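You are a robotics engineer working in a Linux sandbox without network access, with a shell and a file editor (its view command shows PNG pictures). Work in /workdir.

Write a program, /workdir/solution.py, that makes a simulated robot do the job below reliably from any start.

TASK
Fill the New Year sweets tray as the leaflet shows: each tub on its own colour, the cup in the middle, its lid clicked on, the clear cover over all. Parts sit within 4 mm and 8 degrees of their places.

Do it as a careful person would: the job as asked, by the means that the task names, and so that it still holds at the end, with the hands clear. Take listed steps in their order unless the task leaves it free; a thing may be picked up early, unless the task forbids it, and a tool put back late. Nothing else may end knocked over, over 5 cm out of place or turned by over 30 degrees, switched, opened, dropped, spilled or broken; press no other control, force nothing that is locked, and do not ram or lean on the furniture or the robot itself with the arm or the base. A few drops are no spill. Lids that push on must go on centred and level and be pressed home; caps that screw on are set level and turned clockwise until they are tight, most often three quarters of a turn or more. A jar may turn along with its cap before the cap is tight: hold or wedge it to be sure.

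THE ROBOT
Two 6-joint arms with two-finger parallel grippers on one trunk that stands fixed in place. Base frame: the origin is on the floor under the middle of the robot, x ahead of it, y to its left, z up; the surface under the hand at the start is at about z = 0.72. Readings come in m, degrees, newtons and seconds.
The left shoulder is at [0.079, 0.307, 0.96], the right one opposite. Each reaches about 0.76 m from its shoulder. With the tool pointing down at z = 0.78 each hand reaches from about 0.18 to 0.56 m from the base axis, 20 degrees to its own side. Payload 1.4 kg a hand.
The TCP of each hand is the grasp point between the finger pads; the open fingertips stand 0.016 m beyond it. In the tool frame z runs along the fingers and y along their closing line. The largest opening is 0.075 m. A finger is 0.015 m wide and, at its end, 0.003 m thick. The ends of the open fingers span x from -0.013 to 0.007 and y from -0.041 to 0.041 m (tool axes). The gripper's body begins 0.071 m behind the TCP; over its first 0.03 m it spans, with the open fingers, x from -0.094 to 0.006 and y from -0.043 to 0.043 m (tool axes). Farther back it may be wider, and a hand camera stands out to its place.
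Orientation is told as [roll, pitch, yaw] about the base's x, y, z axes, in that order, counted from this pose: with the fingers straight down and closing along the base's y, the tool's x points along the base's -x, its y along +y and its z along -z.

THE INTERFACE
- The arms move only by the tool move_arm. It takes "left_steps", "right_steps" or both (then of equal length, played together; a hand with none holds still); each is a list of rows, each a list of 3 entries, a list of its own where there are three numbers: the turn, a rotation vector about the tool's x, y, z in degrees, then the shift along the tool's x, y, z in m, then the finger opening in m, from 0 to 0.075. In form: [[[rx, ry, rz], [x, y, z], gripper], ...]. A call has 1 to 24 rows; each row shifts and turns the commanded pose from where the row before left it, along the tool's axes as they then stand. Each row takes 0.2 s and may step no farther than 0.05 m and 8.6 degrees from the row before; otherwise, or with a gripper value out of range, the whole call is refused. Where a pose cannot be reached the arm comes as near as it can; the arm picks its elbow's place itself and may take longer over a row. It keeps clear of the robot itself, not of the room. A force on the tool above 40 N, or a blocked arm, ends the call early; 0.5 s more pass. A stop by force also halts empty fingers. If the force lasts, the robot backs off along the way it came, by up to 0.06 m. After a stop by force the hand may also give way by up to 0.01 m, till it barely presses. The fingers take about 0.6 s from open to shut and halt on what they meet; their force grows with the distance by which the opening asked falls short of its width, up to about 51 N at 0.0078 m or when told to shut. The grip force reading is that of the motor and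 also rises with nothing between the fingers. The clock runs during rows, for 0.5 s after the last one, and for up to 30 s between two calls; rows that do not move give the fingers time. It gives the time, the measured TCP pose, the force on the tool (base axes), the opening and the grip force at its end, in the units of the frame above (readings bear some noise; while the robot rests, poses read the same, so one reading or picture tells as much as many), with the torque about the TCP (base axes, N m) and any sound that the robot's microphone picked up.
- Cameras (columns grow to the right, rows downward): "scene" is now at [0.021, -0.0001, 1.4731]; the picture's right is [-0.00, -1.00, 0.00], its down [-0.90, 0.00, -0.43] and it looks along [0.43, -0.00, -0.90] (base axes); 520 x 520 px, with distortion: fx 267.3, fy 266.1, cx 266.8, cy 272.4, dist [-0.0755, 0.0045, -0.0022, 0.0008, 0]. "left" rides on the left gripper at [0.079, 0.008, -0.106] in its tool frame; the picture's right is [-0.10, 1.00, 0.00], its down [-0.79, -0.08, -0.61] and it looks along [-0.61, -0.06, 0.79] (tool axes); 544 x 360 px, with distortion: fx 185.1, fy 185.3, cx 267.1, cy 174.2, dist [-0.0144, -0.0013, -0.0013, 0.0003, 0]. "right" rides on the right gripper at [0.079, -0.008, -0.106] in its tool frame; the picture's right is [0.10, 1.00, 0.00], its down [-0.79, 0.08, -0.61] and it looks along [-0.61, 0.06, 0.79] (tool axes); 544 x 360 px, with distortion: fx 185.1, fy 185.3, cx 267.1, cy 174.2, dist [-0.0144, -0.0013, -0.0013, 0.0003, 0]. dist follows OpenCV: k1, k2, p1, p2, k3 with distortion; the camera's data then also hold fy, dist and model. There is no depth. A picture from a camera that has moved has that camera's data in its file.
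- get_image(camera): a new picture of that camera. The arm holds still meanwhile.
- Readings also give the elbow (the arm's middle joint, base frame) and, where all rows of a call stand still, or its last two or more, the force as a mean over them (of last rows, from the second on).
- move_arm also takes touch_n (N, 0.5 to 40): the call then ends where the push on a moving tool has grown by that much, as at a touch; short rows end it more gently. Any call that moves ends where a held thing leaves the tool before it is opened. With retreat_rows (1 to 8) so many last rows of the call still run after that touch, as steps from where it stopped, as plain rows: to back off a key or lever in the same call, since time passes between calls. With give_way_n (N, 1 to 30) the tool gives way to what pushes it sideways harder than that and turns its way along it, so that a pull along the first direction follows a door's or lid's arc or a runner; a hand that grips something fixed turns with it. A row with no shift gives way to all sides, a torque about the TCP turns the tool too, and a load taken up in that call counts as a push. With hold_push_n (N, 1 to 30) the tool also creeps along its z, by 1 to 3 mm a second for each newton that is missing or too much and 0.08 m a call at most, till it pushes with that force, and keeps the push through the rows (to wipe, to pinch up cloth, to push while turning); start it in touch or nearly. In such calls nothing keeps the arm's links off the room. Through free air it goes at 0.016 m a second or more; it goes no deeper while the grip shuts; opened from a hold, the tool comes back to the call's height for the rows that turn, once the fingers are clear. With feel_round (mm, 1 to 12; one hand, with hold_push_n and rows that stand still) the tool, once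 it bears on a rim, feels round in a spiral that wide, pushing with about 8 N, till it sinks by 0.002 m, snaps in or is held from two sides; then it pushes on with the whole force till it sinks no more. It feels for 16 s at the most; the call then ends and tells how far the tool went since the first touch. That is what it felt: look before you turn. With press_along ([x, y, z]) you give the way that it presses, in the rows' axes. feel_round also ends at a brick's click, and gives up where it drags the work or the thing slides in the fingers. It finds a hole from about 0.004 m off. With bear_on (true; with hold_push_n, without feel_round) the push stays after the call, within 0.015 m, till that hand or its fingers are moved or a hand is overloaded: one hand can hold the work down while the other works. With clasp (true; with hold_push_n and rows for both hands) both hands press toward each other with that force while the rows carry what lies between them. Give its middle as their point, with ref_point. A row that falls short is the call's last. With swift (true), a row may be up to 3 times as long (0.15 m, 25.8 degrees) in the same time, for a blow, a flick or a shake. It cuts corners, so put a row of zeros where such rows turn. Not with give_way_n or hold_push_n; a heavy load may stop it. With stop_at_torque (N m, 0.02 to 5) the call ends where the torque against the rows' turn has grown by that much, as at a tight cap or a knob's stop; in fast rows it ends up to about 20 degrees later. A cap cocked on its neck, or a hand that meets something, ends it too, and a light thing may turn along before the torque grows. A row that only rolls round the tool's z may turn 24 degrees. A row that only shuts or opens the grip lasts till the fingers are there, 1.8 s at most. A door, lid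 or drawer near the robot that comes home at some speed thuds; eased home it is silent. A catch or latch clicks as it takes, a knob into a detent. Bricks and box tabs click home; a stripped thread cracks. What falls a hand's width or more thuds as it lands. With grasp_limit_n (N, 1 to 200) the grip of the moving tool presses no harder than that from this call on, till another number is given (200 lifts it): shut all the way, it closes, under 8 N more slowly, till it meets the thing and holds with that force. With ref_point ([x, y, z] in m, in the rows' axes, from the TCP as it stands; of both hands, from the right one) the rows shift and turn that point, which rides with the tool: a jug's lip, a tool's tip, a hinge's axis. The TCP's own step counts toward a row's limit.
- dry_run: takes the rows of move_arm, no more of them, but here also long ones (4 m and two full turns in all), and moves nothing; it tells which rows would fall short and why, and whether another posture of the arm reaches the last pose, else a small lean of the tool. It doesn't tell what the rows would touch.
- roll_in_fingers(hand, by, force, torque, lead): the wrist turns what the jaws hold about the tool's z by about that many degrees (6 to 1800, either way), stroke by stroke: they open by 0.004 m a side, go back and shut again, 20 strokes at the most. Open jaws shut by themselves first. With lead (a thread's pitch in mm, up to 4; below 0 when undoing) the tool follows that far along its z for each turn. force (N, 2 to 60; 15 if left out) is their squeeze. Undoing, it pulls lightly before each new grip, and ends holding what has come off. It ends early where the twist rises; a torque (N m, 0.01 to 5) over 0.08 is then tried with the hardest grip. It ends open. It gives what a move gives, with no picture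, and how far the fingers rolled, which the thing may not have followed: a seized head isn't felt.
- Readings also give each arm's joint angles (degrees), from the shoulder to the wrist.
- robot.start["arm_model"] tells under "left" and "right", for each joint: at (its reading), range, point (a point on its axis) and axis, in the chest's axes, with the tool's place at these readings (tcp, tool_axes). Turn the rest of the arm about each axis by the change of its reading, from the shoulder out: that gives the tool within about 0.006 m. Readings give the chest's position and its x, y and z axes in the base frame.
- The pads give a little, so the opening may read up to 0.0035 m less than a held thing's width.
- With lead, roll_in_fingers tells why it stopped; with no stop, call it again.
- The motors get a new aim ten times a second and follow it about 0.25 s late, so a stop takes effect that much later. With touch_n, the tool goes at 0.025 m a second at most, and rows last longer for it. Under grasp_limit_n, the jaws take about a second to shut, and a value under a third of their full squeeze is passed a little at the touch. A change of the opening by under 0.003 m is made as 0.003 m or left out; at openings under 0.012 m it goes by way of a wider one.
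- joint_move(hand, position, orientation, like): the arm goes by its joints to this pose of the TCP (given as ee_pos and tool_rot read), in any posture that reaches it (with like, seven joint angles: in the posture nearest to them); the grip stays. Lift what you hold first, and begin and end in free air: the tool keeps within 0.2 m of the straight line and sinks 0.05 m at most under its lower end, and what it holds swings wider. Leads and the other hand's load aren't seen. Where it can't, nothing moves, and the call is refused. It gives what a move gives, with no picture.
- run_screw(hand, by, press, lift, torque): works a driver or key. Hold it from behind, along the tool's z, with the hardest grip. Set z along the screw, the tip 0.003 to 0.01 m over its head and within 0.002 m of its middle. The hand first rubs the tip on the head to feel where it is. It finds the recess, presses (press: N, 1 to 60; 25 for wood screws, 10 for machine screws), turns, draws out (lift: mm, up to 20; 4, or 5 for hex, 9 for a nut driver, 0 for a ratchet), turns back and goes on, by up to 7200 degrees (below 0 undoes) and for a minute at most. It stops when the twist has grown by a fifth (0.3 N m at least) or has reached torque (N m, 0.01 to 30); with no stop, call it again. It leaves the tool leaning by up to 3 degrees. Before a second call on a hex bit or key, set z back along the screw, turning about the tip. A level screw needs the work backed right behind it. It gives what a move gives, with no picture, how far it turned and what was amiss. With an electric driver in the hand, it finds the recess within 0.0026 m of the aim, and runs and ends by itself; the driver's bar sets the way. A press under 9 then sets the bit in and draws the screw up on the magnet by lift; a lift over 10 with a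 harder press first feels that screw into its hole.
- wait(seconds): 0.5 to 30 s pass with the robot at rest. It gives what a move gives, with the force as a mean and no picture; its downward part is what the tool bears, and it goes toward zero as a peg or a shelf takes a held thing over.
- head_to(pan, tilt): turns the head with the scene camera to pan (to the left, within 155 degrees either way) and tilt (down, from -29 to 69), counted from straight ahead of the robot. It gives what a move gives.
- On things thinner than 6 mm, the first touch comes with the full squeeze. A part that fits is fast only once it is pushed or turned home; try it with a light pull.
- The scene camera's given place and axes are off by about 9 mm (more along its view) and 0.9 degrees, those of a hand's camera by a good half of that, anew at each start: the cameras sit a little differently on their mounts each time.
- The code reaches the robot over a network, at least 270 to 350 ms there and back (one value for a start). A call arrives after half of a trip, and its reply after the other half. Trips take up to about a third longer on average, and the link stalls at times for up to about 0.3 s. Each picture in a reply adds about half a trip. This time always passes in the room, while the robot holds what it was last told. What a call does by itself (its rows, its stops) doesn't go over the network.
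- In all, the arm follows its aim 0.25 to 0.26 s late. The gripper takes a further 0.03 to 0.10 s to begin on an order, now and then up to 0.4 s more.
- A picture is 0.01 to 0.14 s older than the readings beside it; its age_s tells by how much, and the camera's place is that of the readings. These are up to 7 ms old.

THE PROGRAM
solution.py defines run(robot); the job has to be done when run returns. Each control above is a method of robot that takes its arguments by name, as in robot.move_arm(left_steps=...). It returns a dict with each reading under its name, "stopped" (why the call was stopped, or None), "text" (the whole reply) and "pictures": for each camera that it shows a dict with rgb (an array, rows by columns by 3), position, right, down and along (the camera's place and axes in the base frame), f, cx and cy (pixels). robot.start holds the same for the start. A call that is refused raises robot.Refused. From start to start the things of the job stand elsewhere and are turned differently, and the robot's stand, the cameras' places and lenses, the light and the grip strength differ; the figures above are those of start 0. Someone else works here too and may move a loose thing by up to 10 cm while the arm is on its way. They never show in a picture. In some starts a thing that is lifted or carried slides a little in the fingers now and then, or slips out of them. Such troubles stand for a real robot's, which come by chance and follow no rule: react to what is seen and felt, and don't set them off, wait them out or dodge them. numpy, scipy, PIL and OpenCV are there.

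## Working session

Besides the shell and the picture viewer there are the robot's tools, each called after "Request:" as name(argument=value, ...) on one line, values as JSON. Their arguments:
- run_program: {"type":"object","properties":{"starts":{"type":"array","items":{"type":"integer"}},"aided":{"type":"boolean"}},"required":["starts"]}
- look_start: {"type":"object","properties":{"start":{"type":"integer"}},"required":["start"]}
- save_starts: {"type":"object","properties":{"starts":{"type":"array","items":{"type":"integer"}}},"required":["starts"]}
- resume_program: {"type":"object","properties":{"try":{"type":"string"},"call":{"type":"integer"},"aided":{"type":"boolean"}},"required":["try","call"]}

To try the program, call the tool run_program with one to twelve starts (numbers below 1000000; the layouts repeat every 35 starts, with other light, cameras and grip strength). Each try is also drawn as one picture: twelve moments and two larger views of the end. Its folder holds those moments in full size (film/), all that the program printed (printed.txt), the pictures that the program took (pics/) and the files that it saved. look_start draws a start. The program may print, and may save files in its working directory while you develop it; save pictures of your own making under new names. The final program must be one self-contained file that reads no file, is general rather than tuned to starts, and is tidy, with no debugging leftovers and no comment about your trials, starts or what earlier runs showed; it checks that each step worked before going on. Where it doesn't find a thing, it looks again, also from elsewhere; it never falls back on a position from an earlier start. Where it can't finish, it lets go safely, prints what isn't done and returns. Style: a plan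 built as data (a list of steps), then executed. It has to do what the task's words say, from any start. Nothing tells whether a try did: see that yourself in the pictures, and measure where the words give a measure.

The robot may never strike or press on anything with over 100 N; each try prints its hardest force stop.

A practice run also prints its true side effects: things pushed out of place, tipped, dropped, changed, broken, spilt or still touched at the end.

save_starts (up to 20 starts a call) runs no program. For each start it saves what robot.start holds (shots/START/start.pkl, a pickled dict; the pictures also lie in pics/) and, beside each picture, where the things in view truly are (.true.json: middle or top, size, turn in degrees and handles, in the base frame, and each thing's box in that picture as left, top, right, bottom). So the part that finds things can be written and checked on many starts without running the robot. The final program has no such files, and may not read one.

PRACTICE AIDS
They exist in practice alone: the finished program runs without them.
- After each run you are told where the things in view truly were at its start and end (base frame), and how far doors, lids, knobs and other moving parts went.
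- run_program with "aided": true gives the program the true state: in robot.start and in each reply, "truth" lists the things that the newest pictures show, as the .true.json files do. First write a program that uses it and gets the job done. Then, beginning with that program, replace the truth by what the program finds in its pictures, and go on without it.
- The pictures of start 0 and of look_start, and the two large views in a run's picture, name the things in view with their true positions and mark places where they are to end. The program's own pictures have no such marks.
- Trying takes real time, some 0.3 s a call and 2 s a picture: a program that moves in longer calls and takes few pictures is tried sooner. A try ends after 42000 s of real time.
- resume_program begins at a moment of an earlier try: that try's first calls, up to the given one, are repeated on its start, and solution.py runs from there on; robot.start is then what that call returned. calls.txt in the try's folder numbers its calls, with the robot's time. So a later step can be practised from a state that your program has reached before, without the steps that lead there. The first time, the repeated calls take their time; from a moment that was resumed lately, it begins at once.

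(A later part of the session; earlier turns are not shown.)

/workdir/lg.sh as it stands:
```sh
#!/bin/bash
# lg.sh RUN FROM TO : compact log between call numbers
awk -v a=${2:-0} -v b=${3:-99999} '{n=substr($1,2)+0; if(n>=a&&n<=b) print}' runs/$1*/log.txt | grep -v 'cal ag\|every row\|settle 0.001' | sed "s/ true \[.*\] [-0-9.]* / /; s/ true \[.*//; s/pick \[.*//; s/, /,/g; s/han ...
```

Request:
run_program(starts=[0,2,3,4,5,6,7,8,9,13,16,23], aided=true)

```text
start 0: the program ran to its end; ended at 678 s after 361 calls; force stops 0; side effects: none; picture: runs/014_start0/film.png
truly, at the start (base frame, m): lacquer sweets tray middle [0.46, -0.02, 0.729], turned -90.0 degrees; candied kumquat tub middle [0.384, -0.287, 0.737], turned 1.0 degrees; coconut ribbon tub middle [0.232, -0.161, 0.737], turned -75.0 degrees; pumpkin seed tub middle [0.417, -0.18, 0.737], turned 91.0 degrees; candied ginger tub middle [0.565, -0.3, 0.737], turned 174.0 degrees; candied tamarind tub middle [0.533, -0.175, 0.737], turned 97.0 degrees; lotus seed tub middle [0.472, -0.325, 0.737], turned 170.0 degrees; melon seed cup middle [0.251, -0.068, 0.743], turned 2.0 degrees; clear tray cover middle [0.46, 0.22, 0.759], turned -90.0 degrees; gold cup lid middle [0.545, 0.098, 0.725], turned 180.0 degrees; blue phin cup middle [0.44, -0.43, 0.75], turned -90.0 degrees; mailer leaflet middle [0.517, 0.555, 0.853], turned 90.0 degrees; small coffee glass middle [0.387, -0.51, 0.759], turned -90.0 degrees; gold phin lid middle [0.545, -0.43, 0.737], turned -90.0 degrees; small coffee glass middle [0.475, -0.515, 0.759], turned -90.0 degrees; sweets tray leaflet middle [0.716, -0.3, 0.853], turned -90.0 degrees
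truly, at the end (base frame, m): lacquer sweets tray middle [0.472, -0.014, 0.729], turned -90.0 degrees; candied kumquat tub middle [0.384, -0.287, 0.737], turned 1.0 degrees; coconut ribbon tub middle [0.524, -0.045, 0.744], turned -30.0 degrees; pumpkin seed tub middle [0.523, 0.017, 0.744], turned 30.0 degrees; candied ginger tub middle [0.565, -0.3, 0.737], turned 174.0 degrees; candied tamarind tub middle [0.533, -0.175, 0.737], turned 97.0 degrees; lotus seed tub middle [0.472, -0.325, 0.737], turned 170.0 degrees; melon seed cup middle [0.251, -0.068, 0.743], turned 2.0 degrees; clear tray cover middle [0.46, 0.22, 0.759], turned -90.0 degrees; gold cup lid middle [0.545, 0.098, 0.725], turned 180.0 degrees; lantern leaflet middle [0.686, 0.12, 0.853], turned 90.0 degrees; sweets tray leaflet middle [0.716, -0.3, 0.853], turned -90.0 degrees; brass clamp frame middle [0.183, 0.77, 0.732], turned -90.0 degrees; frame rest middle [0.183, 0.77, 0.725], turned -90.0 degrees; mailer leaflet middle [0.517, 0.555, 0.853], turned 90.0 degrees; lantern base middle [0.888, 0.03, 0.822], turned 90.0 degrees
place pink tub: the pink tub is not where it was set down
place pink tub: the pink tub is not where it was seen
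place pink tub: the pink tub is not where it was seen
place pink tub: the pink tub is not where it was seen
place pink tub: the pink tub is nowhere to be seen
place pink tub: the fingers do not get down beside the pink tub
place pink tub: the pink tub is not where it was set down
place pink tub: the pink tub is not where it was seen
place pink tub: the pink tub is not where it was seen
place pink tub: the pink tub is nowhere to be seen
place pink tub: the pink tub is not where it was seen
not done: place pink tub
not done: place orange tub
not done: place white tub
not done: place brown tub
not done: place yellow tub
not done: place cup
not done: place lid
not done: click lid
not done: place cover

start 2: the program ran to its end; ended at 456 s after 324 calls; force stops 0; side effects: none; picture: runs/014_start2/film.png
truly, at the start (base frame, m): lacquer sweets tray middle [0.51, 0.13, 0.729], turned -90.0 degrees; candied kumquat tub middle [0.262, -0.025, 0.737], turned -110.0 degrees; coconut ribbon tub middle [0.407, -0.048, 0.737], turned 83.0 degrees; pumpkin seed tub middle [0.5, -0.035, 0.737], turned 2.0 degrees; candied ginger tub middle [0.59, -0.153, 0.737], turned -173.0 degrees; candied tamarind tub middle [0.578, -0.032, 0.737], turned -6.0 degrees; lotus seed tub middle [0.481, -0.151, 0.737], turned 74.0 degrees; melon seed cup middle [0.339, 0.14, 0.743], turned 44.0 degrees; clear tray cover middle [0.51, 0.37, 0.759], turned -90.0 degrees; gold cup lid middle [0.595, 0.248, 0.725], turned 180.0 degrees; small coffee glass middle [0.437, -0.36, 0.759], turned -90.0 degrees; coffee serving board middle [0.465, -0.57, 0.729], turned -90.0 degrees; small coffee glass middle [0.525, -0.365, 0.759], turned -90.0 degrees; blue phin cup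 middle [0.49, -0.28, 0.75], turned -90.0 degrees; red phin cup middle [0.585, -0.465, 0.75], turned -90.0 degrees; small coffee glass middle [0.613, -0.37, 0.759], turned -90.0 degrees
truly, at the end (base frame, m): lacquer sweets tray middle [0.513, 0.131, 0.729], turned -89.0 degrees; candied kumquat tub middle [0.515, 0.071, 0.744], turned -89.0 degrees; coconut ribbon tub middle [0.565, 0.101, 0.744], turned -29.0 degrees; pumpkin seed tub middle [0.564, 0.162, 0.744], turned 32.0 degrees; candied ginger tub middle [0.59, -0.153, 0.737], turned -173.0 degrees; candied tamarind tub middle [0.578, -0.032, 0.737], turned -6.0 degrees; lotus seed tub middle [0.441, -0.115, 0.737], turned 119.0 degrees; melon seed cup middle [0.339, 0.14, 0.743], turned 44.0 degrees; clear tray cover middle [0.51, 0.37, 0.759], turned -90.0 degrees; gold cup lid middle [0.595, 0.248, 0.725], turned 180.0 degrees; blue phin cup middle [0.49, -0.28, 0.75], turned -90.0 degrees; gold phin lid middle [0.595, -0.28, 0.737], turned -90.0 degrees; sweets tray leaflet middle [0.766, -0.15, 0.853], turned -90.0 degrees; small coffee glass middle [0.613, -0.37, 0.759], turned -90.0 degrees
place white tub: stopped in row 8 (right hand): the held thing left the tool; the commanded pose is now the measured one
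ew.eye[None])[0]):
                ~~~~~~~~~~~^^^^^^^^^^^^^^^^^^^^^^^^^^^^^^^^^^^^^^^^^^^
  File "solution.py", line 191, in edges
    for edge in shape.edges(carried(inverse(pose), eye[None])[0]):
                                    ~~~~~~~^^^^^^
    ainv = _umath_linalg.inv(a, signature=signature)
    raise LinAlgError("Singular matrix")
numpy.linalg.LinAlgError: Singular matrix

start 3: the program ran to its end; ended at 798 s after 538 calls; force stops 0; side effects: none; picture: runs/014_start3/film.png
truly, at the start (base frame, m): lacquer sweets tray middle [0.469, 0.094, 0.729], turned -93.0 degrees; candied kumquat tub middle [0.397, -0.212, 0.737], turned 9.0 degrees; coconut ribbon tub middle [0.286, -0.05, 0.737], turned -157.0 degrees; pumpkin seed tub middle [0.481, -0.079, 0.737], turned -3.0 degrees; candied ginger tub middle [0.376, -0.069, 0.737], turned 3.0 degrees; candied tamarind tub middle [0.559, -0.085, 0.737], turned 10.0 degrees; lotus seed tub middle [0.508, -0.202, 0.737], turned 88.0 degrees; melon seed cup middle [0.254, 0.174, 0.743], turned 79.0 degrees; clear tray cover middle [0.464, 0.328, 0.759], turned -91.0 degrees; gold cup lid middle [0.253, 0.081, 0.725], turned -53.0 degrees; small coffee glass middle [0.387, -0.41, 0.759], turned -90.0 degrees; small coffee glass middle [0.475, -0.415, 0.759], turned -90.0 degrees; blue phin cup middle [0.44, -0.33, 0.75], turned -90.0 degrees; coffee serving board middle [0.415, -0.62, 0.729], turned -90.0 degrees; red phin cup middle [0.535, -0.515, 0.75], turned -90.0 degrees; small coffee glass middle [0.563, -0.42, 0.759], turned -90.0 degrees
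truly, at the end (base frame, m): lacquer sweets tray middle [0.471, 0.095, 0.729], turned -93.0 degrees; candied kumquat tub middle [0.468, 0.035, 0.744], turned -93.0 degrees; coconut ribbon tub middle [0.52, 0.062, 0.744], turned -33.0 degrees; pumpkin seed tub middle [0.525, 0.121, 0.744], turned 27.0 degrees; candied ginger tub middle [0.475, 0.155, 0.744], turned 88.0 degrees; candied tamarind tub middle [0.42, 0.127, 0.744], turned 148.0 degrees; lotus seed tub middle [0.417, 0.067, 0.744], turned -153.0 degrees; melon seed cup middle [0.47, 0.096, 0.75], turned -75.0 degrees; clear tray cover middle [0.471, 0.094, 0.766], turned 92.0 degrees; gold cup lid middle [0.47, 0.096, 0.773], turned -33.0 degrees; small coffee glass middle [0.387, -0.41, 0.759], turned -90.0 degrees; coffee serving board middle [0.415, -0.62, 0.729], turned -90.0 degrees; small coffee glass middle [0.475, -0.415, 0.759], turned -90.0 degrees; blue phin cup middle [0.44, -0.33, 0.75], turned -90.0 degrees; red phin cup middle [0.535, -0.515, 0.75], turned -90.0 degrees; mailer leaflet middle [0.517, 0.655, 0.853], turned 90.0 degrees
place yellow tub: the yellow tub does not sit right

start 4: the program ran to its end; ended at 213 s after 121 calls; force stops 0; side effects: none; picture: runs/014_start4/film.png
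truly, at the start (base frame, m): lacquer sweets tray middle [0.46, 0.13, 0.729], turned -90.0 degrees; candied kumquat tub middle [0.317, -0.261, 0.737], turned 165.0 degrees; coconut ribbon tub middle [0.237, 0.106, 0.737], turned 130.0 degrees; pumpkin seed tub middle [0.239, -0.022, 0.737], turned 52.0 degrees; candied ginger tub middle [0.563, -0.166, 0.737], turned -29.0 degrees; candied tamarind tub middle [0.514, -0.055, 0.737], turned 106.0 degrees; lotus seed tub middle [0.47, -0.163, 0.737], turned 179.0 degrees; melon seed cup middle [0.382, -0.082, 0.743], turned 44.0 degrees; clear tray cover middle [0.406, 0.365, 0.759], turned -82.0 degrees; gold cup lid middle [0.545, 0.248, 0.725], turned 180.0 degrees; blue phin cup middle [0.44, -0.28, 0.75], turned -90.0 degrees; small coffee glass middle [0.387, -0.36, 0.759], turned -90.0 degrees; gold phin lid middle [0.545, -0.28, 0.737], turned -90.0 degrees; small coffee glass middle [0.475, -0.365, 0.759], turned -90.0 degrees; lantern leaflet middle [0.686, 0.27, 0.853], turned 90.0 degrees; small coffee glass middle [0.563, -0.37, 0.759], turned -90.0 degrees
truly, at the end (base frame, m): lacquer sweets tray middle [0.46, 0.13, 0.729], turned -90.0 degrees; candied kumquat tub middle [0.317, -0.261, 0.737], turned 165.0 degrees; coconut ribbon tub middle [0.237, 0.106, 0.737], turned 130.0 degrees; pumpkin seed tub middle [0.411, 0.088, 0.756], turned 38.0 degrees; candied ginger tub middle [0.563, -0.166, 0.737], turned -29.0 degrees; candied tamarind tub middle [0.514, -0.055, 0.737], turned 106.0 degrees; lotus seed tub middle [0.47, -0.163, 0.737], turned 179.0 degrees; melon seed cup middle [0.382, -0.082, 0.743], turned 44.0 degrees; clear tray cover middle [0.406, 0.365, 0.759], turned -82.0 degrees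; gold cup lid middle [0.545, 0.248, 0.725], turned 180.0 degrees; small coffee glass middle [0.387, -0.36, 0.759], turned -90.0 degrees; coffee serving board middle [0.415, -0.57, 0.729], turned -90.0 degrees; blue phin cup middle [0.44, -0.28, 0.75], turned -90.0 degrees; small coffee glass middle [0.475, -0.365, 0.759], turned -90.0 degrees; gold phin lid middle [0.545, -0.28, 0.737], turned -90.0 degrees; red phin cup middle [0.535, -0.465, 0.75], turned -90.0 degrees
place green tub: stopped in row 9 (left hand): the held thing left the tool; the commanded pose is now the measured one
ew.eye[None])[0]):
                ~~~~~~~~~~~^^^^^^^^^^^^^^^^^^^^^^^^^^^^^^^^^^^^^^^^^^^
  File "solution.py", line 191, in edges
    for edge in shape.edges(carried(inverse(pose), eye[None])[0]):
                                    ~~~~~~~^^^^^^
    ainv = _umath_linalg.inv(a, signature=signature)
    raise LinAlgError("Singular matrix")
numpy.linalg.LinAlgError: Singular matrix

start 5: the program ran to its end; ended at 613 s after 373 calls; force stops 0; side effects: none; picture: runs/014_start5/film.png
truly, at the start (base frame, m): lacquer sweets tray middle [0.51, -0.07, 0.729], turned -90.0 degrees; candied kumquat tub middle [0.304, -0.301, 0.737], turned 125.0 degrees; coconut ribbon tub middle [0.422, -0.235, 0.737], turned -157.0 degrees; pumpkin seed tub middle [0.517, -0.245, 0.737], turned -16.0 degrees; candied ginger tub middle [0.605, -0.376, 0.737], turned 178.0 degrees; candied tamarind tub middle [0.619, -0.236, 0.737], turned 8.0 degrees; lotus seed tub middle [0.5, -0.369, 0.737], turned 154.0 degrees; melon seed cup middle [0.315, -0.117, 0.743], turned 154.0 degrees; clear tray cover middle [0.467, 0.15, 0.759], turned -93.0 degrees; gold cup lid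 middle [0.595, 0.048, 0.725], turned 180.0 degrees; blue phin cup middle [0.49, -0.48, 0.75], turned -90.0 degrees; small coffee glass middle [0.437, -0.56, 0.759], turned -90.0 degrees; gold phin lid middle [0.595, -0.48, 0.737], turned -90.0 degrees
truly, at the end (base frame, m): lacquer sweets tray middle [0.509, -0.07, 0.729], turned -89.0 degrees; candied kumquat tub middle [0.511, -0.13, 0.744], turned -89.0 degrees; coconut ribbon tub middle [0.562, -0.099, 0.744], turned -29.0 degrees; pumpkin seed tub middle [0.561, -0.04, 0.744], turned 31.0 degrees; candied ginger tub middle [0.605, -0.376, 0.737], turned 178.0 degrees; candied tamarind tub middle [0.444, -0.044, 0.753], turned 151.0 degrees; lotus seed tub middle [0.458, -0.102, 0.744], turned -149.0 degrees; melon seed cup middle [0.315, -0.117, 0.743], turned 154.0 degrees; clear tray cover middle [0.467, 0.15, 0.759], turned -93.0 degrees; gold cup lid middle [0.595, 0.048, 0.725], turned 180.0 degrees; brass clamp frame middle [0.233, 0.72, 0.732], turned -90.0 degrees; frame rest middle [0.233, 0.72, 0.725], turned -90.0 degrees; mailer leaflet middle [0.567, 0.505, 0.853], turned 90.0 degrees; lantern leaflet middle [0.736, 0.07, 0.853], turned 90.0 degrees
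place green tub: the green tub does not sit right
place brown tub: stopped in row 1 (right hand): the held thing left the tool; the commanded pose is now the measured one
ew.eye[None])[0]):
                ~~~~~~~~~~~^^^^^^^^^^^^^^^^^^^^^^^^^^^^^^^^^^^^^^^^^^^
  File "solution.py", line 191, in edges
    for edge in shape.edges(carried(inverse(pose), eye[None])[0]):
                                    ~~~~~~~^^^^^^
    ainv = _umath_linalg.inv(a, signature=signature)
    raise LinAlgError("Singular matrix")
numpy.linalg.LinAlgError: Singular matrix

start 6: the program ran to its end; ended at 1712 s after 1192 calls; force stops 0; side effects: none; picture: runs/014_start6/film.png
truly, at the start (base frame, m): lacquer sweets tray middle [0.46, -0.02, 0.729], turned -90.0 degrees; candied kumquat tub middle [0.443, -0.324, 0.737], turned 83.0 degrees; coconut ribbon tub middle [0.253, 0.112, 0.737], turned 59.0 degrees; pumpkin seed tub middle [0.307, -0.189, 0.737], turned 114.0 degrees; candied ginger tub middle [0.535, -0.319, 0.737], turned -172.0 degrees; candied tamarind tub middle [0.569, -0.194, 0.737], turned -7.0 degrees; lotus seed tub middle [0.463, -0.207, 0.737], turned 142.0 degrees; melon seed cup middle [0.292, -0.004, 0.743], turned 58.0 degrees; clear tray cover middle [0.46, 0.22, 0.759], turned -90.0 degrees; gold cup lid middle [0.545, 0.098, 0.725], turned 180.0 degrees; blue phin cup middle [0.44, -0.43, 0.75], turned -90.0 degrees; small coffee glass middle [0.387, -0.51, 0.759], turned -90.0 degrees; lantern leaflet middle [0.686, 0.12, 0.853], turned 90.0 degrees; gold phin lid middle [0.545, -0.43, 0.737], turned -90.0 degrees; small coffee glass middle [0.475, -0.515, 0.759], turned -90.0 degrees; sweets tray leaflet middle [0.716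, -0.3, 0.853], turned -90.0 degrees
truly, at the end (base frame, m): lacquer sweets tray middle [0.481, -0.018, 0.729], turned -91.0 degrees; candied kumquat tub middle [0.482, -0.078, 0.744], turned -90.0 degrees; coconut ribbon tub middle [0.533, -0.049, 0.744], turned -31.0 degrees; pumpkin seed tub middle [0.534, 0.012, 0.744], turned 29.0 degrees; candied ginger tub middle [0.482, 0.042, 0.744], turned 90.0 degrees; candied tamarind tub middle [0.429, 0.012, 0.744], turned 150.0 degrees; lotus seed tub middle [0.429, -0.048, 0.744], turned -150.0 degrees; melon seed cup middle [0.481, -0.017, 0.75], turned 76.0 degrees; clear tray cover middle [0.46, 0.22, 0.759], turned -90.0 degrees; gold cup lid middle [0.481, -0.017, 0.773], turned -91.0 degrees; lantern leaflet middle [0.691, 0.12, 0.853], turned 90.0 degrees; small coffee glass middle [0.387, -0.51, 0.759], turned -90.0 degrees; blue phin cup middle [0.44, -0.43, 0.75], turned -90.0 degrees; small coffee glass middle [0.475, -0.515, 0.759], turned -90.0 degrees; sweets tray leaflet middle [0.716, -0.3, 0.853], turned -90.0 degrees; coffee serving board middle [0.415, -0.72, 0.729], turned -90.0 degrees
place pink tub: the pink tub does not sit well in the fingers
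place orange tub: the orange tub does not sit right
place white tub: the white tub does not sit right
place white tub: the white tub does not sit right
place white tub: the white tub does not sit right
place white tub: the white tub does not sit right
place white tub: the white tub does not sit right
place brown tub: the brown tub does not sit right
place yellow tub: the yellow tub does not sit right
place cover: the cover is not where it was seen
place cover: the grip has missed the cover
place cover: the grip has missed the cover
place cover: the grip has missed the cover
place cover: the grip has missed the cover
place cover: the cover is not where it was seen
place cover: the grip has missed the cover
place cover: the grip has missed the cover
place cover: the grip has missed the cover
place cover: the grip has missed the cover
place cover: the grip has missed the cover
place cover: the cover is not where it was seen
not done: place cover

start 7: the program ran to its end; ended at 1272 s after 845 calls; force stops 0; side effects: none; picture: runs/014_start7/film.png
truly, at the start (base frame, m): lacquer sweets tray middle [0.46, 0.03, 0.729], turned -90.0 degrees; candied kumquat tub middle [0.39, -0.251, 0.737], turned 4.0 degrees; coconut ribbon tub middle [0.282, -0.073, 0.737], turned -17.0 degrees; pumpkin seed tub middle [0.562, -0.247, 0.737], turned 168.0 degrees; candied ginger tub middle [0.221, -0.221, 0.737], turned -161.0 degrees; candied tamarind tub middle [0.491, -0.129, 0.737], turned 176.0 degrees; lotus seed tub middle [0.478, -0.273, 0.737], turned -173.0 degrees; melon seed cup middle [0.316, 0.054, 0.743], turned -74.0 degrees; clear tray cover middle [0.461, 0.278, 0.759], turned -91.0 degrees; gold cup lid middle [0.545, 0.148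, 0.725], turned 180.0 degrees; blue phin cup middle [0.44, -0.38, 0.75], turned -90.0 degrees; small coffee glass middle [0.387, -0.46, 0.759], turned -90.0 degrees; gold phin lid middle [0.545, -0.38, 0.737], turned -90.0 degrees; small coffee glass middle [0.475, -0.465, 0.759], turned -90.0 degrees; small coffee glass middle [0.563, -0.47, 0.759], turned -90.0 degrees; sweets tray leaflet middle [0.716, -0.25, 0.853], turned -90.0 degrees
truly, at the end (base frame, m): lacquer sweets tray middle [0.496, 0.015, 0.729], turned -98.0 degrees; candied kumquat tub middle [0.487, -0.045, 0.744], turned -98.0 degrees; coconut ribbon tub middle [0.543, -0.023, 0.744], turned -39.0 degrees; pumpkin seed tub middle [0.552, 0.036, 0.744], turned 22.0 degrees; candied ginger tub middle [0.504, 0.073, 0.744], turned 82.0 degrees; candied tamarind tub middle [0.448, 0.051, 0.744], turned 142.0 degrees; lotus seed tub middle [0.44, -0.007, 0.744], turned -158.0 degrees; melon seed cup middle [0.496, 0.014, 0.75], turned -100.0 degrees; clear tray cover middle [0.461, 0.278, 0.759], turned -91.0 degrees; gold cup lid middle [0.496, 0.014, 0.773], turned -112.0 degrees; small coffee glass middle [0.387, -0.46, 0.759], turned -90.0 degrees; lantern leaflet middle [0.694, 0.17, 0.853], turned 91.0 degrees; blue phin cup middle [0.44, -0.38, 0.75], turned -90.0 degrees; small coffee glass middle [0.475, -0.465, 0.759], turned -90.0 degrees; sweets tray leaflet middle [0.716, -0.251, 0.853], turned -90.0 degrees; coffee serving board middle [0.415, -0.67, 0.729], turned -90.0 degrees
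place brown tub: the brown tub is not where it was seen
place yellow tub: the yellow tub does not go down into its place
place yellow tub: stopped in row 1 (left hand): the held thing left the tool; the commanded pose is now the measured one
place yellow tub: the yellow tub does not sit well in the fingers
place cover: the cover is not where it was seen
place cover: the cover is not where it was seen
place cover: the cover is not where it was seen
place cover: the cover is not where it was seen
place cover: the grip has missed the cover
place cover: the cover is not where it was seen
place cover: the grip has missed the cover
place cover: the cover is not where it was seen
place cover: the grip has missed the cover
place cover: the cover is not where it was seen
place cover: the cover is not where it was seen
place cover: the cover is not where it was seen
not done: place cover

start 8: the program ran to its end; ended at 944 s after 589 calls; force stops 0; side effects: none; picture: runs/014_start8/film.png
truly, at the start (base frame, m): lacquer sweets tray middle [0.56, -0.07, 0.729], turned -90.0 degrees; candied kumquat tub middle [0.445, -0.373, 0.737], turned 35.0 degrees; coconut ribbon tub middle [0.512, -0.25, 0.737], turned -173.0 degrees; pumpkin seed tub middle [0.36, -0.259, 0.737], turned 16.0 degrees; candied ginger tub middle [0.582, -0.367, 0.737], turned -178.0 degrees; candied tamarind tub middle [0.408, -0.134, 0.737], turned 4.0 degrees; lotus seed tub middle [0.595, -0.248, 0.737], turned -179.0 degrees; melon seed cup middle [0.402, 0.032, 0.743], turned 35.0 degrees; clear tray cover middle [0.56, 0.17, 0.759], turned -90.0 degrees; gold cup lid middle [0.645, 0.048, 0.725], turned 180.0 degrees; small coffee glass middle [0.487, -0.56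, 0.759], turned -90.0 degrees; blue phin cup middle [0.54, -0.48, 0.75], turned -90.0 degrees; small coffee glass middle [0.575, -0.565, 0.759], turned -90.0 degrees; coffee serving board middle [0.515, -0.77, 0.729], turned -90.0 degrees; red phin cup middle [0.635, -0.665, 0.75], turned -90.0 degrees; small coffee glass middle [0.663, -0.57, 0.759], turned -90.0 degrees
truly, at the end (base frame, m): lacquer sweets tray middle [0.561, -0.07, 0.729], turned -90.0 degrees; candied kumquat tub middle [0.561, -0.129, 0.744], turned -90.0 degrees; coconut ribbon tub middle [0.613, -0.099, 0.744], turned -30.0 degrees; pumpkin seed tub middle [0.613, -0.04, 0.744], turned 29.0 degrees; candied ginger tub middle [0.562, -0.01, 0.744], turned 89.0 degrees; candied tamarind tub middle [0.509, -0.039, 0.744], turned 149.0 degrees; lotus seed tub middle [0.508, -0.1, 0.744], turned -150.0 degrees; melon seed cup middle [0.56, -0.071, 0.75], turned 40.0 degrees; clear tray cover middle [0.562, 0.169, 0.759], turned -90.0 degrees; gold cup lid middle [0.645, 0.048, 0.725], turned 180.0 degrees; gold phin lid middle [0.645, -0.48, 0.737], turned -90.0 degrees; small coffee glass middle [0.663, -0.57, 0.759], turned -90.0 degrees; small coffee glass middle [0.575, -0.565, 0.759], turned -90.0 degrees; blue phin cup middle [0.54, -0.48, 0.75], turned -90.0 degrees; small coffee glass middle [0.487, -0.56, 0.759], turned -90.0 degrees; red phin cup middle [0.635, -0.665, 0.75], turned -90.0 degrees
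place lid: the lid is not where it was seen
place lid: the cover is not where it was seen
place lid: the lid is not where it was seen
place lid: the lid is not where it was seen
place lid: the lid is not where it was seen
place lid: the lid is not where it was seen
place lid: the lid is not where it was seen
place lid: the lid is not where it was seen
place lid: the lid is not where it was seen
place lid: the lid is not where it was seen
place lid: the lid is not where it was seen
place lid: the lid is not where it was seen
not done: place lid
not done: click lid
not done: place cover

start 9: the program ran to its end; ended at 410 s after 254 calls; force stops 0; side effects: none; picture: runs/014_start9/film.png
truly, at the start (base frame, m): lacquer sweets tray middle [0.51, -0.07, 0.729], turned -90.0 degrees; candied kumquat tub middle [0.334, -0.385, 0.737], turned 56.0 degrees; coconut ribbon tub middle [0.485, -0.243, 0.737], turned -6.0 degrees; pumpkin seed tub middle [0.321, -0.162, 0.737], turned -177.0 degrees; candied ginger tub middle [0.612, -0.373, 0.737], turned -172.0 degrees; candied tamarind tub middle [0.619, -0.238, 0.737], turned -9.0 degrees; lotus seed tub middle [0.453, -0.374, 0.737], turned 179.0 degrees; melon seed cup middle [0.365, 0.026, 0.743], turned -76.0 degrees; clear tray cover middle [0.501, 0.172, 0.759], turned -90.0 degrees; gold cup lid middle [0.595, 0.048, 0.725], turned 180.0 degrees; small coffee glass middle [0.437, -0.56, 0.759], turned -90.0 degrees; blue phin cup middle [0.49, -0.48, 0.75], turned -90.0 degrees; small coffee glass middle [0.525, -0.565, 0.759], turned -90.0 degrees; coffee serving board middle [0.465, -0.77, 0.729], turned -90.0 degrees; red phin cup middle [0.585, -0.665, 0.75], turned -90.0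 degrees; small coffee glass middle [0.613, -0.57, 0.759], turned -90.0 degrees
truly, at the end (base frame, m): lacquer sweets tray middle [0.51, -0.07, 0.729], turned -90.0 degrees; candied kumquat tub middle [0.334, -0.385, 0.737], turned 56.0 degrees; coconut ribbon tub middle [0.562, -0.099, 0.744], turned -30.0 degrees; pumpkin seed tub middle [0.561, -0.04, 0.744], turned 31.0 degrees; candied ginger tub middle [0.612, -0.373, 0.737], turned -172.0 degrees; candied tamarind tub middle [0.337, -0.097, 0.737], turned -133.0 degrees; lotus seed tub middle [0.453, -0.374, 0.737], turned 179.0 degrees; melon seed cup middle [0.365, 0.026, 0.743], turned -76.0 degrees; clear tray cover middle [0.501, 0.172, 0.759], turned -90.0 degrees; gold cup lid middle [0.595, 0.048, 0.725], turned 180.0 degrees; brass clamp frame middle [0.233, 0.72, 0.732], turned -90.0 degrees; frame rest middle [0.233, 0.72, 0.725], turned -90.0 degrees; blue phin cup middle [0.49, -0.48, 0.75], turned -90.0 degrees; mailer leaflet middle [0.567, 0.505, 0.853], turned 90.0 degrees
place green tub: the green tub is not where it was seen
place green tub: the green tub does not sit right
place pink tub: the pink tub does not sit right
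place pink tub: the pink tub is not where it was seen
place pink tub: the brown tub does not sit well in the fingers
place pink tub: the brown tub does not sit well in the fingers
place pink tub: the brown tub does not sit well in the fingers
place pink tub: the brown tub does not sit well in the fingers
place pink tub: stopped in row 3 (right hand): the held thing left the tool; the commanded pose is now the measured one
ew.eye[None])[0]):
                ~~~~~~~~~~~^^^^^^^^^^^^^^^^^^^^^^^^^^^^^^^^^^^^^^^^^^^
  File "solution.py", line 191, in edges
    for edge in shape.edges(carried(inverse(pose), eye[None])[0]):
                                    ~~~~~~~^^^^^^
    ainv = _umath_linalg.inv(a, signature=signature)
    raise LinAlgError("Singular matrix")
numpy.linalg.LinAlgError: Singular matrix

start 13: the program ran to its end; ended at 742 s after 494 calls; force stops 0; side effects: tet tub4 is still touched; picture: runs/014_start13/film.png
truly, at the start (base frame, m): lacquer sweets tray middle [0.56, -0.07, 0.729], turned -90.0 degrees; candied kumquat tub middle [0.357, -0.166, 0.737], turned -48.0 degrees; coconut ribbon tub middle [0.488, -0.26, 0.737], turned 172.0 degrees; pumpkin seed tub middle [0.573, -0.249, 0.737], turned 7.0 degrees; candied ginger tub middle [0.661, -0.327, 0.737], turned -164.0 degrees; candied tamarind tub middle [0.358, -0.279, 0.737], turned -82.0 degrees; lotus seed tub middle [0.5, -0.38, 0.737], turned 177.0 degrees; melon seed cup middle [0.395, -0.04, 0.743], turned -117.0 degrees; clear tray cover middle [0.565, 0.177, 0.759], turned -88.0 degrees; gold cup lid middle [0.383, 0.057, 0.725], turned -65.0 degrees; blue phin cup middle [0.54, -0.48, 0.75], turned -90.0 degrees; small coffee glass middle [0.487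, -0.56, 0.759], turned -90.0 degrees; mailer leaflet middle [0.617, 0.505, 0.853], turned 90.0 degrees; small coffee glass middle [0.575, -0.565, 0.759], turned -90.0 degrees; brass clamp frame middle [0.283, 0.72, 0.732], turned -90.0 degrees; frame rest middle [0.283, 0.72, 0.725], turned -90.0 degrees
truly, at the end (base frame, m): lacquer sweets tray middle [0.561, -0.07, 0.729], turned -90.0 degrees; candied kumquat tub middle [0.562, -0.131, 0.744], turned -90.0 degrees; coconut ribbon tub middle [0.613, -0.1, 0.744], turned -31.0 degrees; pumpkin seed tub middle [0.612, -0.041, 0.744], turned 30.0 degrees; candied ginger tub middle [0.394, -0.17, 0.759], turned -162.0 degrees; candied tamarind tub middle [0.509, -0.04, 0.744], turned 149.0 degrees; lotus seed tub middle [0.509, -0.101, 0.744], turned -150.0 degrees; melon seed cup middle [0.395, -0.04, 0.743], turned -117.0 degrees; clear tray cover middle [0.565, 0.177, 0.759], turned -88.0 degrees; gold cup lid middle [0.383, 0.057, 0.725], turned -65.0 degrees; brass clamp frame middle [0.283, 0.72, 0.732], turned -90.0 degrees; frame rest middle [0.283, 0.72, 0.725], turned -90.0 degrees; blue phin cup middle [0.54, -0.48, 0.75], turned -90.0 degrees; gold phin lid middle [0.645, -0.48, 0.737], turned -90.0 degrees; small coffee glass middle [0.487, -0.56, 0.759], turned -90.0 degrees
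place yellow tub: the yellow tub does not sit well in the fingers
place yellow tub: the yellow tub does not sit well in the fingers
place yellow tub: the yellow tub does not sit well in the fingers
place yellow tub: the yellow tub does not sit well in the fingers
place yellow tub: the yellow tub does not sit well in the fingers
place yellow tub: the yellow tub does not sit well in the fingers
place yellow tub: the yellow tub does not sit well in the fingers
place yellow tub: the yellow tub does not sit well in the fingers
place yellow tub: the yellow tub does not sit well in the fingers
place yellow tub: the yellow tub does not sit well in the fingers
place yellow tub: the yellow tub does not sit well in the fingers
place yellow tub: the yellow tub does not sit well in the fingers
not done: place yellow tub
not done: place cup
not done: place lid
not done: click lid
not done: place cover

start 16: the program ran to its end; ended at 602 s after 388 calls; force stops 0; side effects: none; picture: runs/014_start16/film.png
truly, at the start (base frame, m): lacquer sweets tray middle [0.564, 0.118, 0.729], turned -89.0 degrees; candied kumquat tub middle [0.417, -0.155, 0.737], turned 4.0 degrees; coconut ribbon tub middle [0.499, -0.079, 0.737], turned 177.0 degrees; pumpkin seed tub middle [0.586, -0.103, 0.737], turned 0.0 degrees; candied ginger tub middle [0.667, -0.155, 0.737], turned -177.0 degrees; candied tamarind tub middle [0.661, -0.046, 0.737], turned 6.0 degrees; lotus seed tub middle [0.388, 0.023, 0.737], turned 56.0 degrees; melon seed cup middle [0.401, 0.252, 0.743], turned 69.0 degrees; clear tray cover middle [0.56, 0.37, 0.759], turned -90.0 degrees; gold cup lid middle [0.645, 0.248, 0.725], turned 180.0 degrees; small coffee glass middle [0.487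, -0.36, 0.759], turned -90.0 degrees; coffee serving board middle [0.515, -0.57, 0.729], turned -90.0 degrees; small coffee glass middle [0.575, -0.365, 0.759], turned -90.0 degrees; blue phin cup middle [0.54, -0.28, 0.75], turned -90.0 degrees; red phin cup middle [0.635, -0.465, 0.75], turned -90.0 degrees; small coffee glass middle [0.663, -0.37, 0.759], turned -90.0 degrees
truly, at the end (base frame, m): lacquer sweets tray middle [0.566, 0.12, 0.729], turned -89.0 degrees; candied kumquat tub middle [0.417, -0.155, 0.737], turned 4.0 degrees; coconut ribbon tub middle [0.619, 0.091, 0.744], turned -29.0 degrees; pumpkin seed tub middle [0.617, 0.151, 0.744], turned 32.0 degrees; candied ginger tub middle [0.667, -0.155, 0.737], turned -177.0 degrees; candied tamarind tub middle [0.671, -0.041, 0.737], turned 14.0 degrees; lotus seed tub middle [0.388, 0.023, 0.737], turned 56.0 degrees; melon seed cup middle [0.401, 0.252, 0.743], turned 69.0 degrees; clear tray cover middle [0.56, 0.37, 0.759], turned -90.0 degrees; gold cup lid middle [0.645, 0.248, 0.725], turned 180.0 degrees; blue phin cup middle [0.54, -0.28, 0.75], turned -90.0 degrees; gold phin lid middle [0.645, -0.28, 0.737], turned -90.0 degrees; small coffee glass middle [0.487, -0.36, 0.759], turned -90.0 degrees; small coffee glass middle [0.575, -0.365, 0.759], turned -90.0 degrees; sweets tray leaflet middle [0.816, -0.15, 0.853], turned -90.0 degrees; red phin cup middle [0.635, -0.465, 0.75], turned -90.0 degrees
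place green tub: the green tub is not where it was seen
place pink tub: the pink tub cannot be seated as it sits in the fingers
place pink tub: the pink tub is not where it was set down
place pink tub: the pink tub is not where it was seen
place pink tub: stopped in row 1 (right hand): the held thing left the tool; the commanded pose is now the measured one
ew.eye[None])[0]):
                ~~~~~~~~~~~^^^^^^^^^^^^^^^^^^^^^^^^^^^^^^^^^^^^^^^^^^^
  File "solution.py", line 191, in edges
    for edge in shape.edges(carried(inverse(pose), eye[None])[0]):
                                    ~~~~~~~^^^^^^
    ainv = _umath_linalg.inv(a, signature=signature)
    raise LinAlgError("Singular matrix")
numpy.linalg.LinAlgError: Singular matrix

start 23: the program ran to its end; ended at 1563 s after 1015 calls; force stops 0; side effects: none; picture: runs/014_start23/film.png
truly, at the start (base frame, m): lacquer sweets tray middle [0.51, -0.07, 0.729], turned -90.0 degrees; candied kumquat tub middle [0.304, -0.365, 0.737], turned -149.0 degrees; coconut ribbon tub middle [0.475, -0.238, 0.737], turned 179.0 degrees; pumpkin seed tub middle [0.314, -0.247, 0.737], turned -135.0 degrees; candied ginger tub middle [0.619, -0.373, 0.737], turned -180.0 degrees; candied tamarind tub middle [0.558, -0.236, 0.737], turned 13.0 degrees; lotus seed tub middle [0.451, -0.36, 0.737], turned 157.0 degrees; melon seed cup middle [0.275, -0.045, 0.743], turned -160.0 degrees; clear tray cover middle [0.51, 0.17, 0.759], turned -90.0 degrees; gold cup lid middle [0.595, 0.048, 0.725], turned 180.0 degrees; blue phin cup middle [0.49, -0.48, 0.75], turned -90.0 degrees; small coffee glass middle [0.437, -0.56, 0.759], turned -90.0 degrees
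truly, at the end (base frame, m): lacquer sweets tray middle [0.51, -0.07, 0.729], turned -90.0 degrees; candied kumquat tub middle [0.511, -0.13, 0.744], turned -90.0 degrees; coconut ribbon tub middle [0.562, -0.099, 0.744], turned -30.0 degrees; pumpkin seed tub middle [0.563, -0.041, 0.744], turned 30.0 degrees; candied ginger tub middle [0.511, -0.01, 0.744], turned 91.0 degrees; candied tamarind tub middle [0.459, -0.04, 0.744], turned 150.0 degrees; lotus seed tub middle [0.458, -0.101, 0.744], turned -150.0 degrees; melon seed cup middle [0.511, -0.071, 0.75], turned 101.0 degrees; clear tray cover middle [0.318, 0.098, 0.759], turned 92.0 degrees; gold cup lid middle [0.503, -0.073, 0.775], turned -145.0 degrees; blue phin cup middle [0.49, -0.48, 0.75], turned -90.0 degrees; small coffee glass middle [0.437, -0.56, 0.759], turned -90.0 degrees; brass clamp frame middle [0.233, 0.72, 0.732], turned -90.0 degrees; frame rest middle [0.233, 0.72, 0.725], turned -90.0 degrees; small coffee glass middle [0.525, -0.565, 0.759], turned -90.0 degrees; gold phin lid middle [0.595, -0.48, 0.737], turned -90.0 degrees
place white tub: stopped in row 22 (left hand): the arm was blocked (hand on something outside); the commanded pose is now the measured one
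place white tub: the white tub does not sit right
place yellow tub: the yellow tub does not sit well in the fingers
place lid: the cover is not where it was set down
place lid: the lid does not sit right
place lid: the lid is not where it was seen
place cup: the cup is nowhere to be seen
place cup: the cup is nowhere to be seen
place cup: the cup is nowhere to be seen
place cup: the cup is nowhere to be seen
place cup: the cup is nowhere to be seen
place cup: the cup is nowhere to be seen
place cup: the cup is nowhere to be seen
place cup: the cup is nowhere to be seen
place cup: the cup is nowhere to be seen
place cup: the cup is nowhere to be seen
place cup: the cup is nowhere to be seen
not done: place cup
not done: place lid
not done: click lid
not done: place cover
```

```bash
cd /workdir; for s in 2 4 5 9 16 7; do echo "== $s"; n=$(grep -m1 'left the tool' runs/014_start$s/log.txt | sed 's/\].*//; s/\[//'); ./lg.sh 014_start$s/ 0 $n | grep -v 'measure\|settle 0.00[2-4]' | tail -6 | cut -c1-130; done
```

```text
== 2
== 4
== 5
== 9
== 16
== 7awk: fatal: cannot open file `runs/014_start2/*/log.txt' for reading: No such file or directory
awk: fatal: cannot open file `runs/014_start4/*/log.txt' for reading: No such file or directory
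awk: fatal: cannot open file `runs/014_start5/*/log.txt' for reading: No such file or directory
awk: fatal: cannot open file `runs/014_start9/*/log.txt' for reading: No such file or directory
awk: fatal: cannot open file `runs/014_start16/*/log.txt' for reading: No such file or directory
awk: fatal: cannot open file `runs/014_start7/*/log.txt' for reading: No such file or directory
```

```bash
cd /workdir && sed -i 's#runs/\$1\*/log.txt#runs/${1/./_start}/log.txt#' lg.sh; for s in 2 4 5 9 16 7; do echo "== $s"; n=$(grep -m1 'left the tool' runs/014_start$s/log.txt | sed 's/\].*//; s/\[//'); ./lg.sh 014.$s 0 $n | grep -v 'measure\|settle 0.00[2-4]\|PRINT.*left the' | tail -5 | cut -c1-130; done
```

```text
== 2
    ainv = _umath_linalg.inv(a,signature=signature)
    raise LinAlgError("Singular matrix")
numpy.linalg.LinAlgError: Singular matrix

== 4
    ainv = _umath_linalg.inv(a,signature=signature)
    raise LinAlgError("Singular matrix")
numpy.linalg.LinAlgError: Singular matrix

== 5
    ainv = _umath_linalg.inv(a,signature=signature)
    raise LinAlgError("Singular matrix")
numpy.linalg.LinAlgError: Singular matrix

== 9
    ainv = _umath_linalg.inv(a,signature=signature)
    raise LinAlgError("Singular matrix")
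numpy.linalg.LinAlgError: Singular matrix

== 16
    ainv = _umath_linalg.inv(a,signature=signature)
    raise LinAlgError("Singular matrix")
numpy.linalg.LinAlgError: Singular matrix

== 7
[518] plan yellow tub left lean 35 cant 0 tilt 0 cost 3.2 
[522] plan yellow tub left lean 35 cant -0 tilt 0 cost 1.9 
[526] plan yellow tub left lean 35 cant -0 tilt 0 cost 1.8 
[530]    sink [-0.4,0.9,-0.9,0.2,0.0,-0.1] [-2.6,0.5,1.9]
[532]    shut 0.0524 8.0
```

```bash
cd /workdir && sed -i 's/if(n>=a&&n<=b)/if(substr($0,1,1)=="["\&\&n>=a\&\&n<=b)/' lg.sh; for s in 2 4 5 9 16; do echo "== $s"; n=$(grep -m1 'left the tool' runs/014_start$s/log.txt | sed 's/\].*//; s/\[//'); ./lg.sh 014.$s 0 $n | grep -v 'measure\|settle 0.00[2-4]\|PRINT.*left the' | tail -6 | cut -c1-130; done; echo; ./lg.sh 014.7 530 640 | grep -v 'settle 0.00[2-4]' | cut -c1-125 | head -50
```

```text
== 2
[295]  tray 0.7 err [7.0,0.2,1.5] yaw -0.0 tilt 0.2/0
[299] == survey t None cpu 30 seated 3 missing []
[299] plan white tub* right lean -5 cant -0 tilt 0 cost 10.7 
[304] plan white tub* right lean -5 cant 0 tilt 0 cost 10.0 
[312]    sink [-1.0,-1.2,0.7,-0.0,0.1,-0.2] [-7.9,-1.1,1.1]
[314]    shut 0.0525 7.9
== 4
[100]  discover yellow tub err [7.8,10.5,0.2] yaw 6.5 tilt 0.2/0
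[100] == survey t None cpu 27 seated 0 missing []
[100] plan green tub left lean 35 cant 0 tilt 0 cost 7.1 
[105] plan green tub left lean 35 cant -0 tilt 0 cost 5.2 
[111]    sink [-1.1,-0.1,-1.5,0.1,0.1,-0.2] [0.5,-0.2,0.4]
[113]    shut 0.0525 7.3
== 5
[345] plan brown tub right lean 25 cant 14 tilt 0 cost 14.2 
[350] plan brown tub right lean 20 cant 14 tilt 0 cost 12.6 
[358]    sink [-0.9,0.0,0.1,-0.1,0.3,-0.0] [2.8,1.0,-0.5]
[359]    shut 0.056 8.9
[367]  grip [0.16,0.43] err [-0.4,6.3,-4.2] yaw -0.4 tilt 0.9/15 slid [-1.3,-9.3,-11.3,0.1,0.9,-1.0]
[367]  tray 0.75 err [-3.3,0.8,-0.1] yaw 1.6 tilt 1.3/0
== 9
[220]    sink [-0.0,-0.9,-0.3,-0.1,-0.1,-0.0] [3.7,0.0,-0.3]
[221]    shut 0.0557 8.3
[228] PRINT place pink tub: the brown tub does not sit well in the fingers
[233] PRINT place pink tub: the brown tub does not sit well in the fingers
[238] PRINT place pink tub: the brown tub does not sit well in the fingers
[245] PRINT place pink tub: the brown tub does not sit well in the fingers
== 16
[363]  discover pink tub err [2.9,-21.0,-6.9] yaw -161.8 tilt 0.0/0
[363] == survey t None cpu 66 seated 1 missing []
[363] plan brown tub* right lean 30 cant -25 tilt 0 cost 29.0 
[369] plan brown tub* right lean 25 cant -25 tilt 0 cost 27.1 
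[379]    sink [-1.6,-0.5,-2.5,-0.2,0.4,-0.0] [-8.3,-3.0,0.4]
[382]    shut 0.0569 9.4

[530]    sink [-0.4,0.9,-0.9,0.2,0.0,-0.1] [-2.6,0.5,1.9]
[532]    shut 0.0524 8.0
[534]    !! {'stopped': 'stopped in row 1 (left hand): the held thing left the tool; the commanded pose is now the measured o
[534] PRINT place yellow tub: stopped in row 1 (left hand): the held thing left the tool; the commanded pose is now the measu
[541] PRINT place yellow tub: the yellow tub does not sit well in the fingers
[546]  discover yellow tub err [-0.8,-2.7,0.2] yaw -1.0 tilt 0.1/0
[546] == survey t None cpu 54 seated 5 missing []
[546] plan yellow tub left lean 35 cant 0 tilt 0 cost 6.3 
[549]  measure yellow tub True 0.87 err [-3.3,-3.4,-0.2] yaw -0.5 tilt 0.5/0 
[549]  measure cup True 0.99 err [-5.2,-3.7,-1.4] yaw 0.0 tilt 0.5/0 
[549] plan yellow tub left lean 35 cant 0 tilt 0 cost 4.8 
[556]    sink [-1.2,1.5,-0.3,0.3,0.4,0.1] [0.0,-0.5,1.1]
[558]    shut 0.0524 8.3
[565]  grip [0.56,0.59] err [-2.4,-5.3,1.1] yaw -1.1 tilt 0.8/1 slid [-0.1,-0.7,-0.2,-0.4,-0.9,0.1]
[565]  tray 0.81 err [-3.3,-6.1,0.1] yaw -0.9 tilt 0.9/0
[572]    settle 0.0005 1 [0.0,-0.4,-0.1,-0.1,-0.1,0.0]
[577]    sink [-0.9,-1.3,0.9,0.0,0.0,-0.1] [-6.6,3.2,5.1]
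[582]  tray 0.82 err [-2.6,-5.0,0.3] yaw -0.6 tilt 1.0/0
[582]  measure yellow tub True 0.84 err [-3.1,-3.8,0.8] yaw -1.0 tilt 0.5/0 off [-0.7,1.3,0.8,0.4,0.3,-0.4]
[586] == survey t None cpu 57 seated 6 missing []
[586] plan cup left lean 20 cant -0 tilt 0 cost 3.8 
[590]  measure cup True 0.88 err [-6.1,-3.8,0.5] yaw 0.0 tilt 0.4/0 
[590] plan cup left lean 20 cant -0 tilt 0 cost 2.8 
[594]    sink [-1.1,0.9,0.5,0.2,0.1,0.0] [-0.4,0.8,1.8]
[596]    shut 0.0528 11.4
[603]  grip [0.66,0.66] err [-2.9,-3.8,1.4] yaw 0.0 tilt 1.6/0 slid [-0.2,0.7,0.1,0.8,0.3,0.0]
[603]  tray 0.89 err [-3.5,-4.1,1.3] yaw -1.4 tilt 0.9/0
[607]    settle 0.0005 1 [-0.0,-0.3,0.3,0.2,0.4,0.1]
[609]    sink [0.8,-0.1,0.9,-0.3,-0.0,-0.1] [-4.5,3.9,0.4]
[614]  tray 0.84 err [-3.8,-5.3,1.8] yaw -1.6 tilt 0.9/0
[614]  measure cup True 0.95 err [-6.1,-4.9,3.8] yaw 0.0 tilt 0.1/0 off [-1.2,-0.7,2.5,0.7,0.6,0.2]
[618] == survey t None cpu 59 seated 7 missing []
[618] plan lid left lean 20 cant -0 tilt 0 cost 14.2 
[623]  measure lid True 0.88 err [-2.6,-4.8,0.7] yaw 0.0 tilt 0.2/0 
[623] plan lid left lean 15 cant 0 tilt 0 cost 11.7 
[630]    sink [-1.1,0.5,-0.6,-0.1,0.0,0.1] [2.4,-0.6,0.0]
[633]    shut 0.0559 11.8
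[639]  grip [0.79,0.79] err [-4.6,-6.1,-0.3] yaw 0.0 tilt 2.9/1 slid [-0.0,0.4,0.4,3.0,-0.2,-0.0]
[639]  tray 0.85 err [-4.4,-6.6,1.5] yaw -1.1 tilt 1.0/0
```

```bash
cd /workdir && ./lg.sh 014.0 150 260 | grep -v 'settle 0.00[2-4]' | cut -c1-125 | tail -32; cat > rp.sh <<'E'
#!/bin/bash
cd /workdir; printf '%s\n' "$@" | sed 's/\./_start/' | OMP_NUM_THREADS=1 xargs -P2 -n1 timeout 550 python rep.py
E
chmod +x rp.sh; ./rp.sh 014.0 014.13 014.6 014.8 014.7 014.23
```

```text
[177] PRINT place pink tub: the pink tub is not where it was set down
[182] == survey t None cpu 23 seated 1 missing []
[182] plan pink tub right lean 50 cant -0 tilt 0 cost 7.2 
[189]  measure pink tub False 0.22 err [0.1,12.9,-1.9] yaw 0.1 tilt 0.6/0 off [-3.2,-1.6,-1.9,-0.2,0.3,-0.5]
[189] PRINT place pink tub: the pink tub is not where it was seen
[194]  discover pink tub err [7.9,14.3,-6.8] yaw 2.1 tilt 0.1/0
[194] == survey t None cpu 39 seated 1 missing []
[194] plan pink tub right lean 50 cant -0 tilt 0 cost 12.6 
[199]  measure pink tub False 0.28 err [7.9,14.3,-6.8] yaw 2.1 tilt 0.1/0 off [2.8,3.2,-6.8,-0.7,0.6,1.5]
[199] PRINT place pink tub: the pink tub is not where it was seen
[203]  discover pink tub err [8.1,14.6,-6.9] yaw 2.2 tilt 0.1/0
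[203] == survey t None cpu 59 seated 1 missing []
[203] plan pink tub right lean 50 cant -0 tilt 0 cost 12.7 
[208]  measure pink tub False 0.36 err [8.1,14.6,-6.9] yaw 2.2 tilt 0.1/0 off [2.9,3.5,-6.9,-0.7,0.6,1.6]
[208] PRINT place pink tub: the pink tub is not where it was seen
[213]  discover pink tub None
[213] == survey t None cpu 77 seated 1 missing ['pink tub']
[216]  discover pink tub None
[222]  discover pink tub None
[230]  discover pink tub None
[237]  discover pink tub None
[237] PRINT place pink tub: the pink tub is nowhere to be seen
[240]  discover pink tub err [7.9,14.4,-6.8] yaw 2.1 tilt 0.0/0
[240] == survey t None cpu 94 seated 1 missing []
[240] plan pink tub right lean 50 cant -0 tilt 0 cost 12.6 
[245]  measure pink tub True 0.57 err [10.1,27.1,-5.9] yaw 0.3 tilt 3.9/0 off [-0.6,16.3,-6.0,2.3,-1.9,-0.2]
[245]  measure lid False 0.0 err [-1.8,16.8,0.4] yaw 0.0 tilt 0.1/0 
[245] plan pink tub right lean 45 cant 4 tilt 0 cost 17.4 
[252]    sink [1.1,2.6,6.7,1.3,-0.4,0.6] [-1.4,-1.6,5.4]
[252] PRINT place pink tub: the fingers do not get down beside the pink tub
[260] == survey t None cpu 96 seated 1 missing []
[260] plan pink tub right lean 45 cant 4 tilt 0 cost 22.6 
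```

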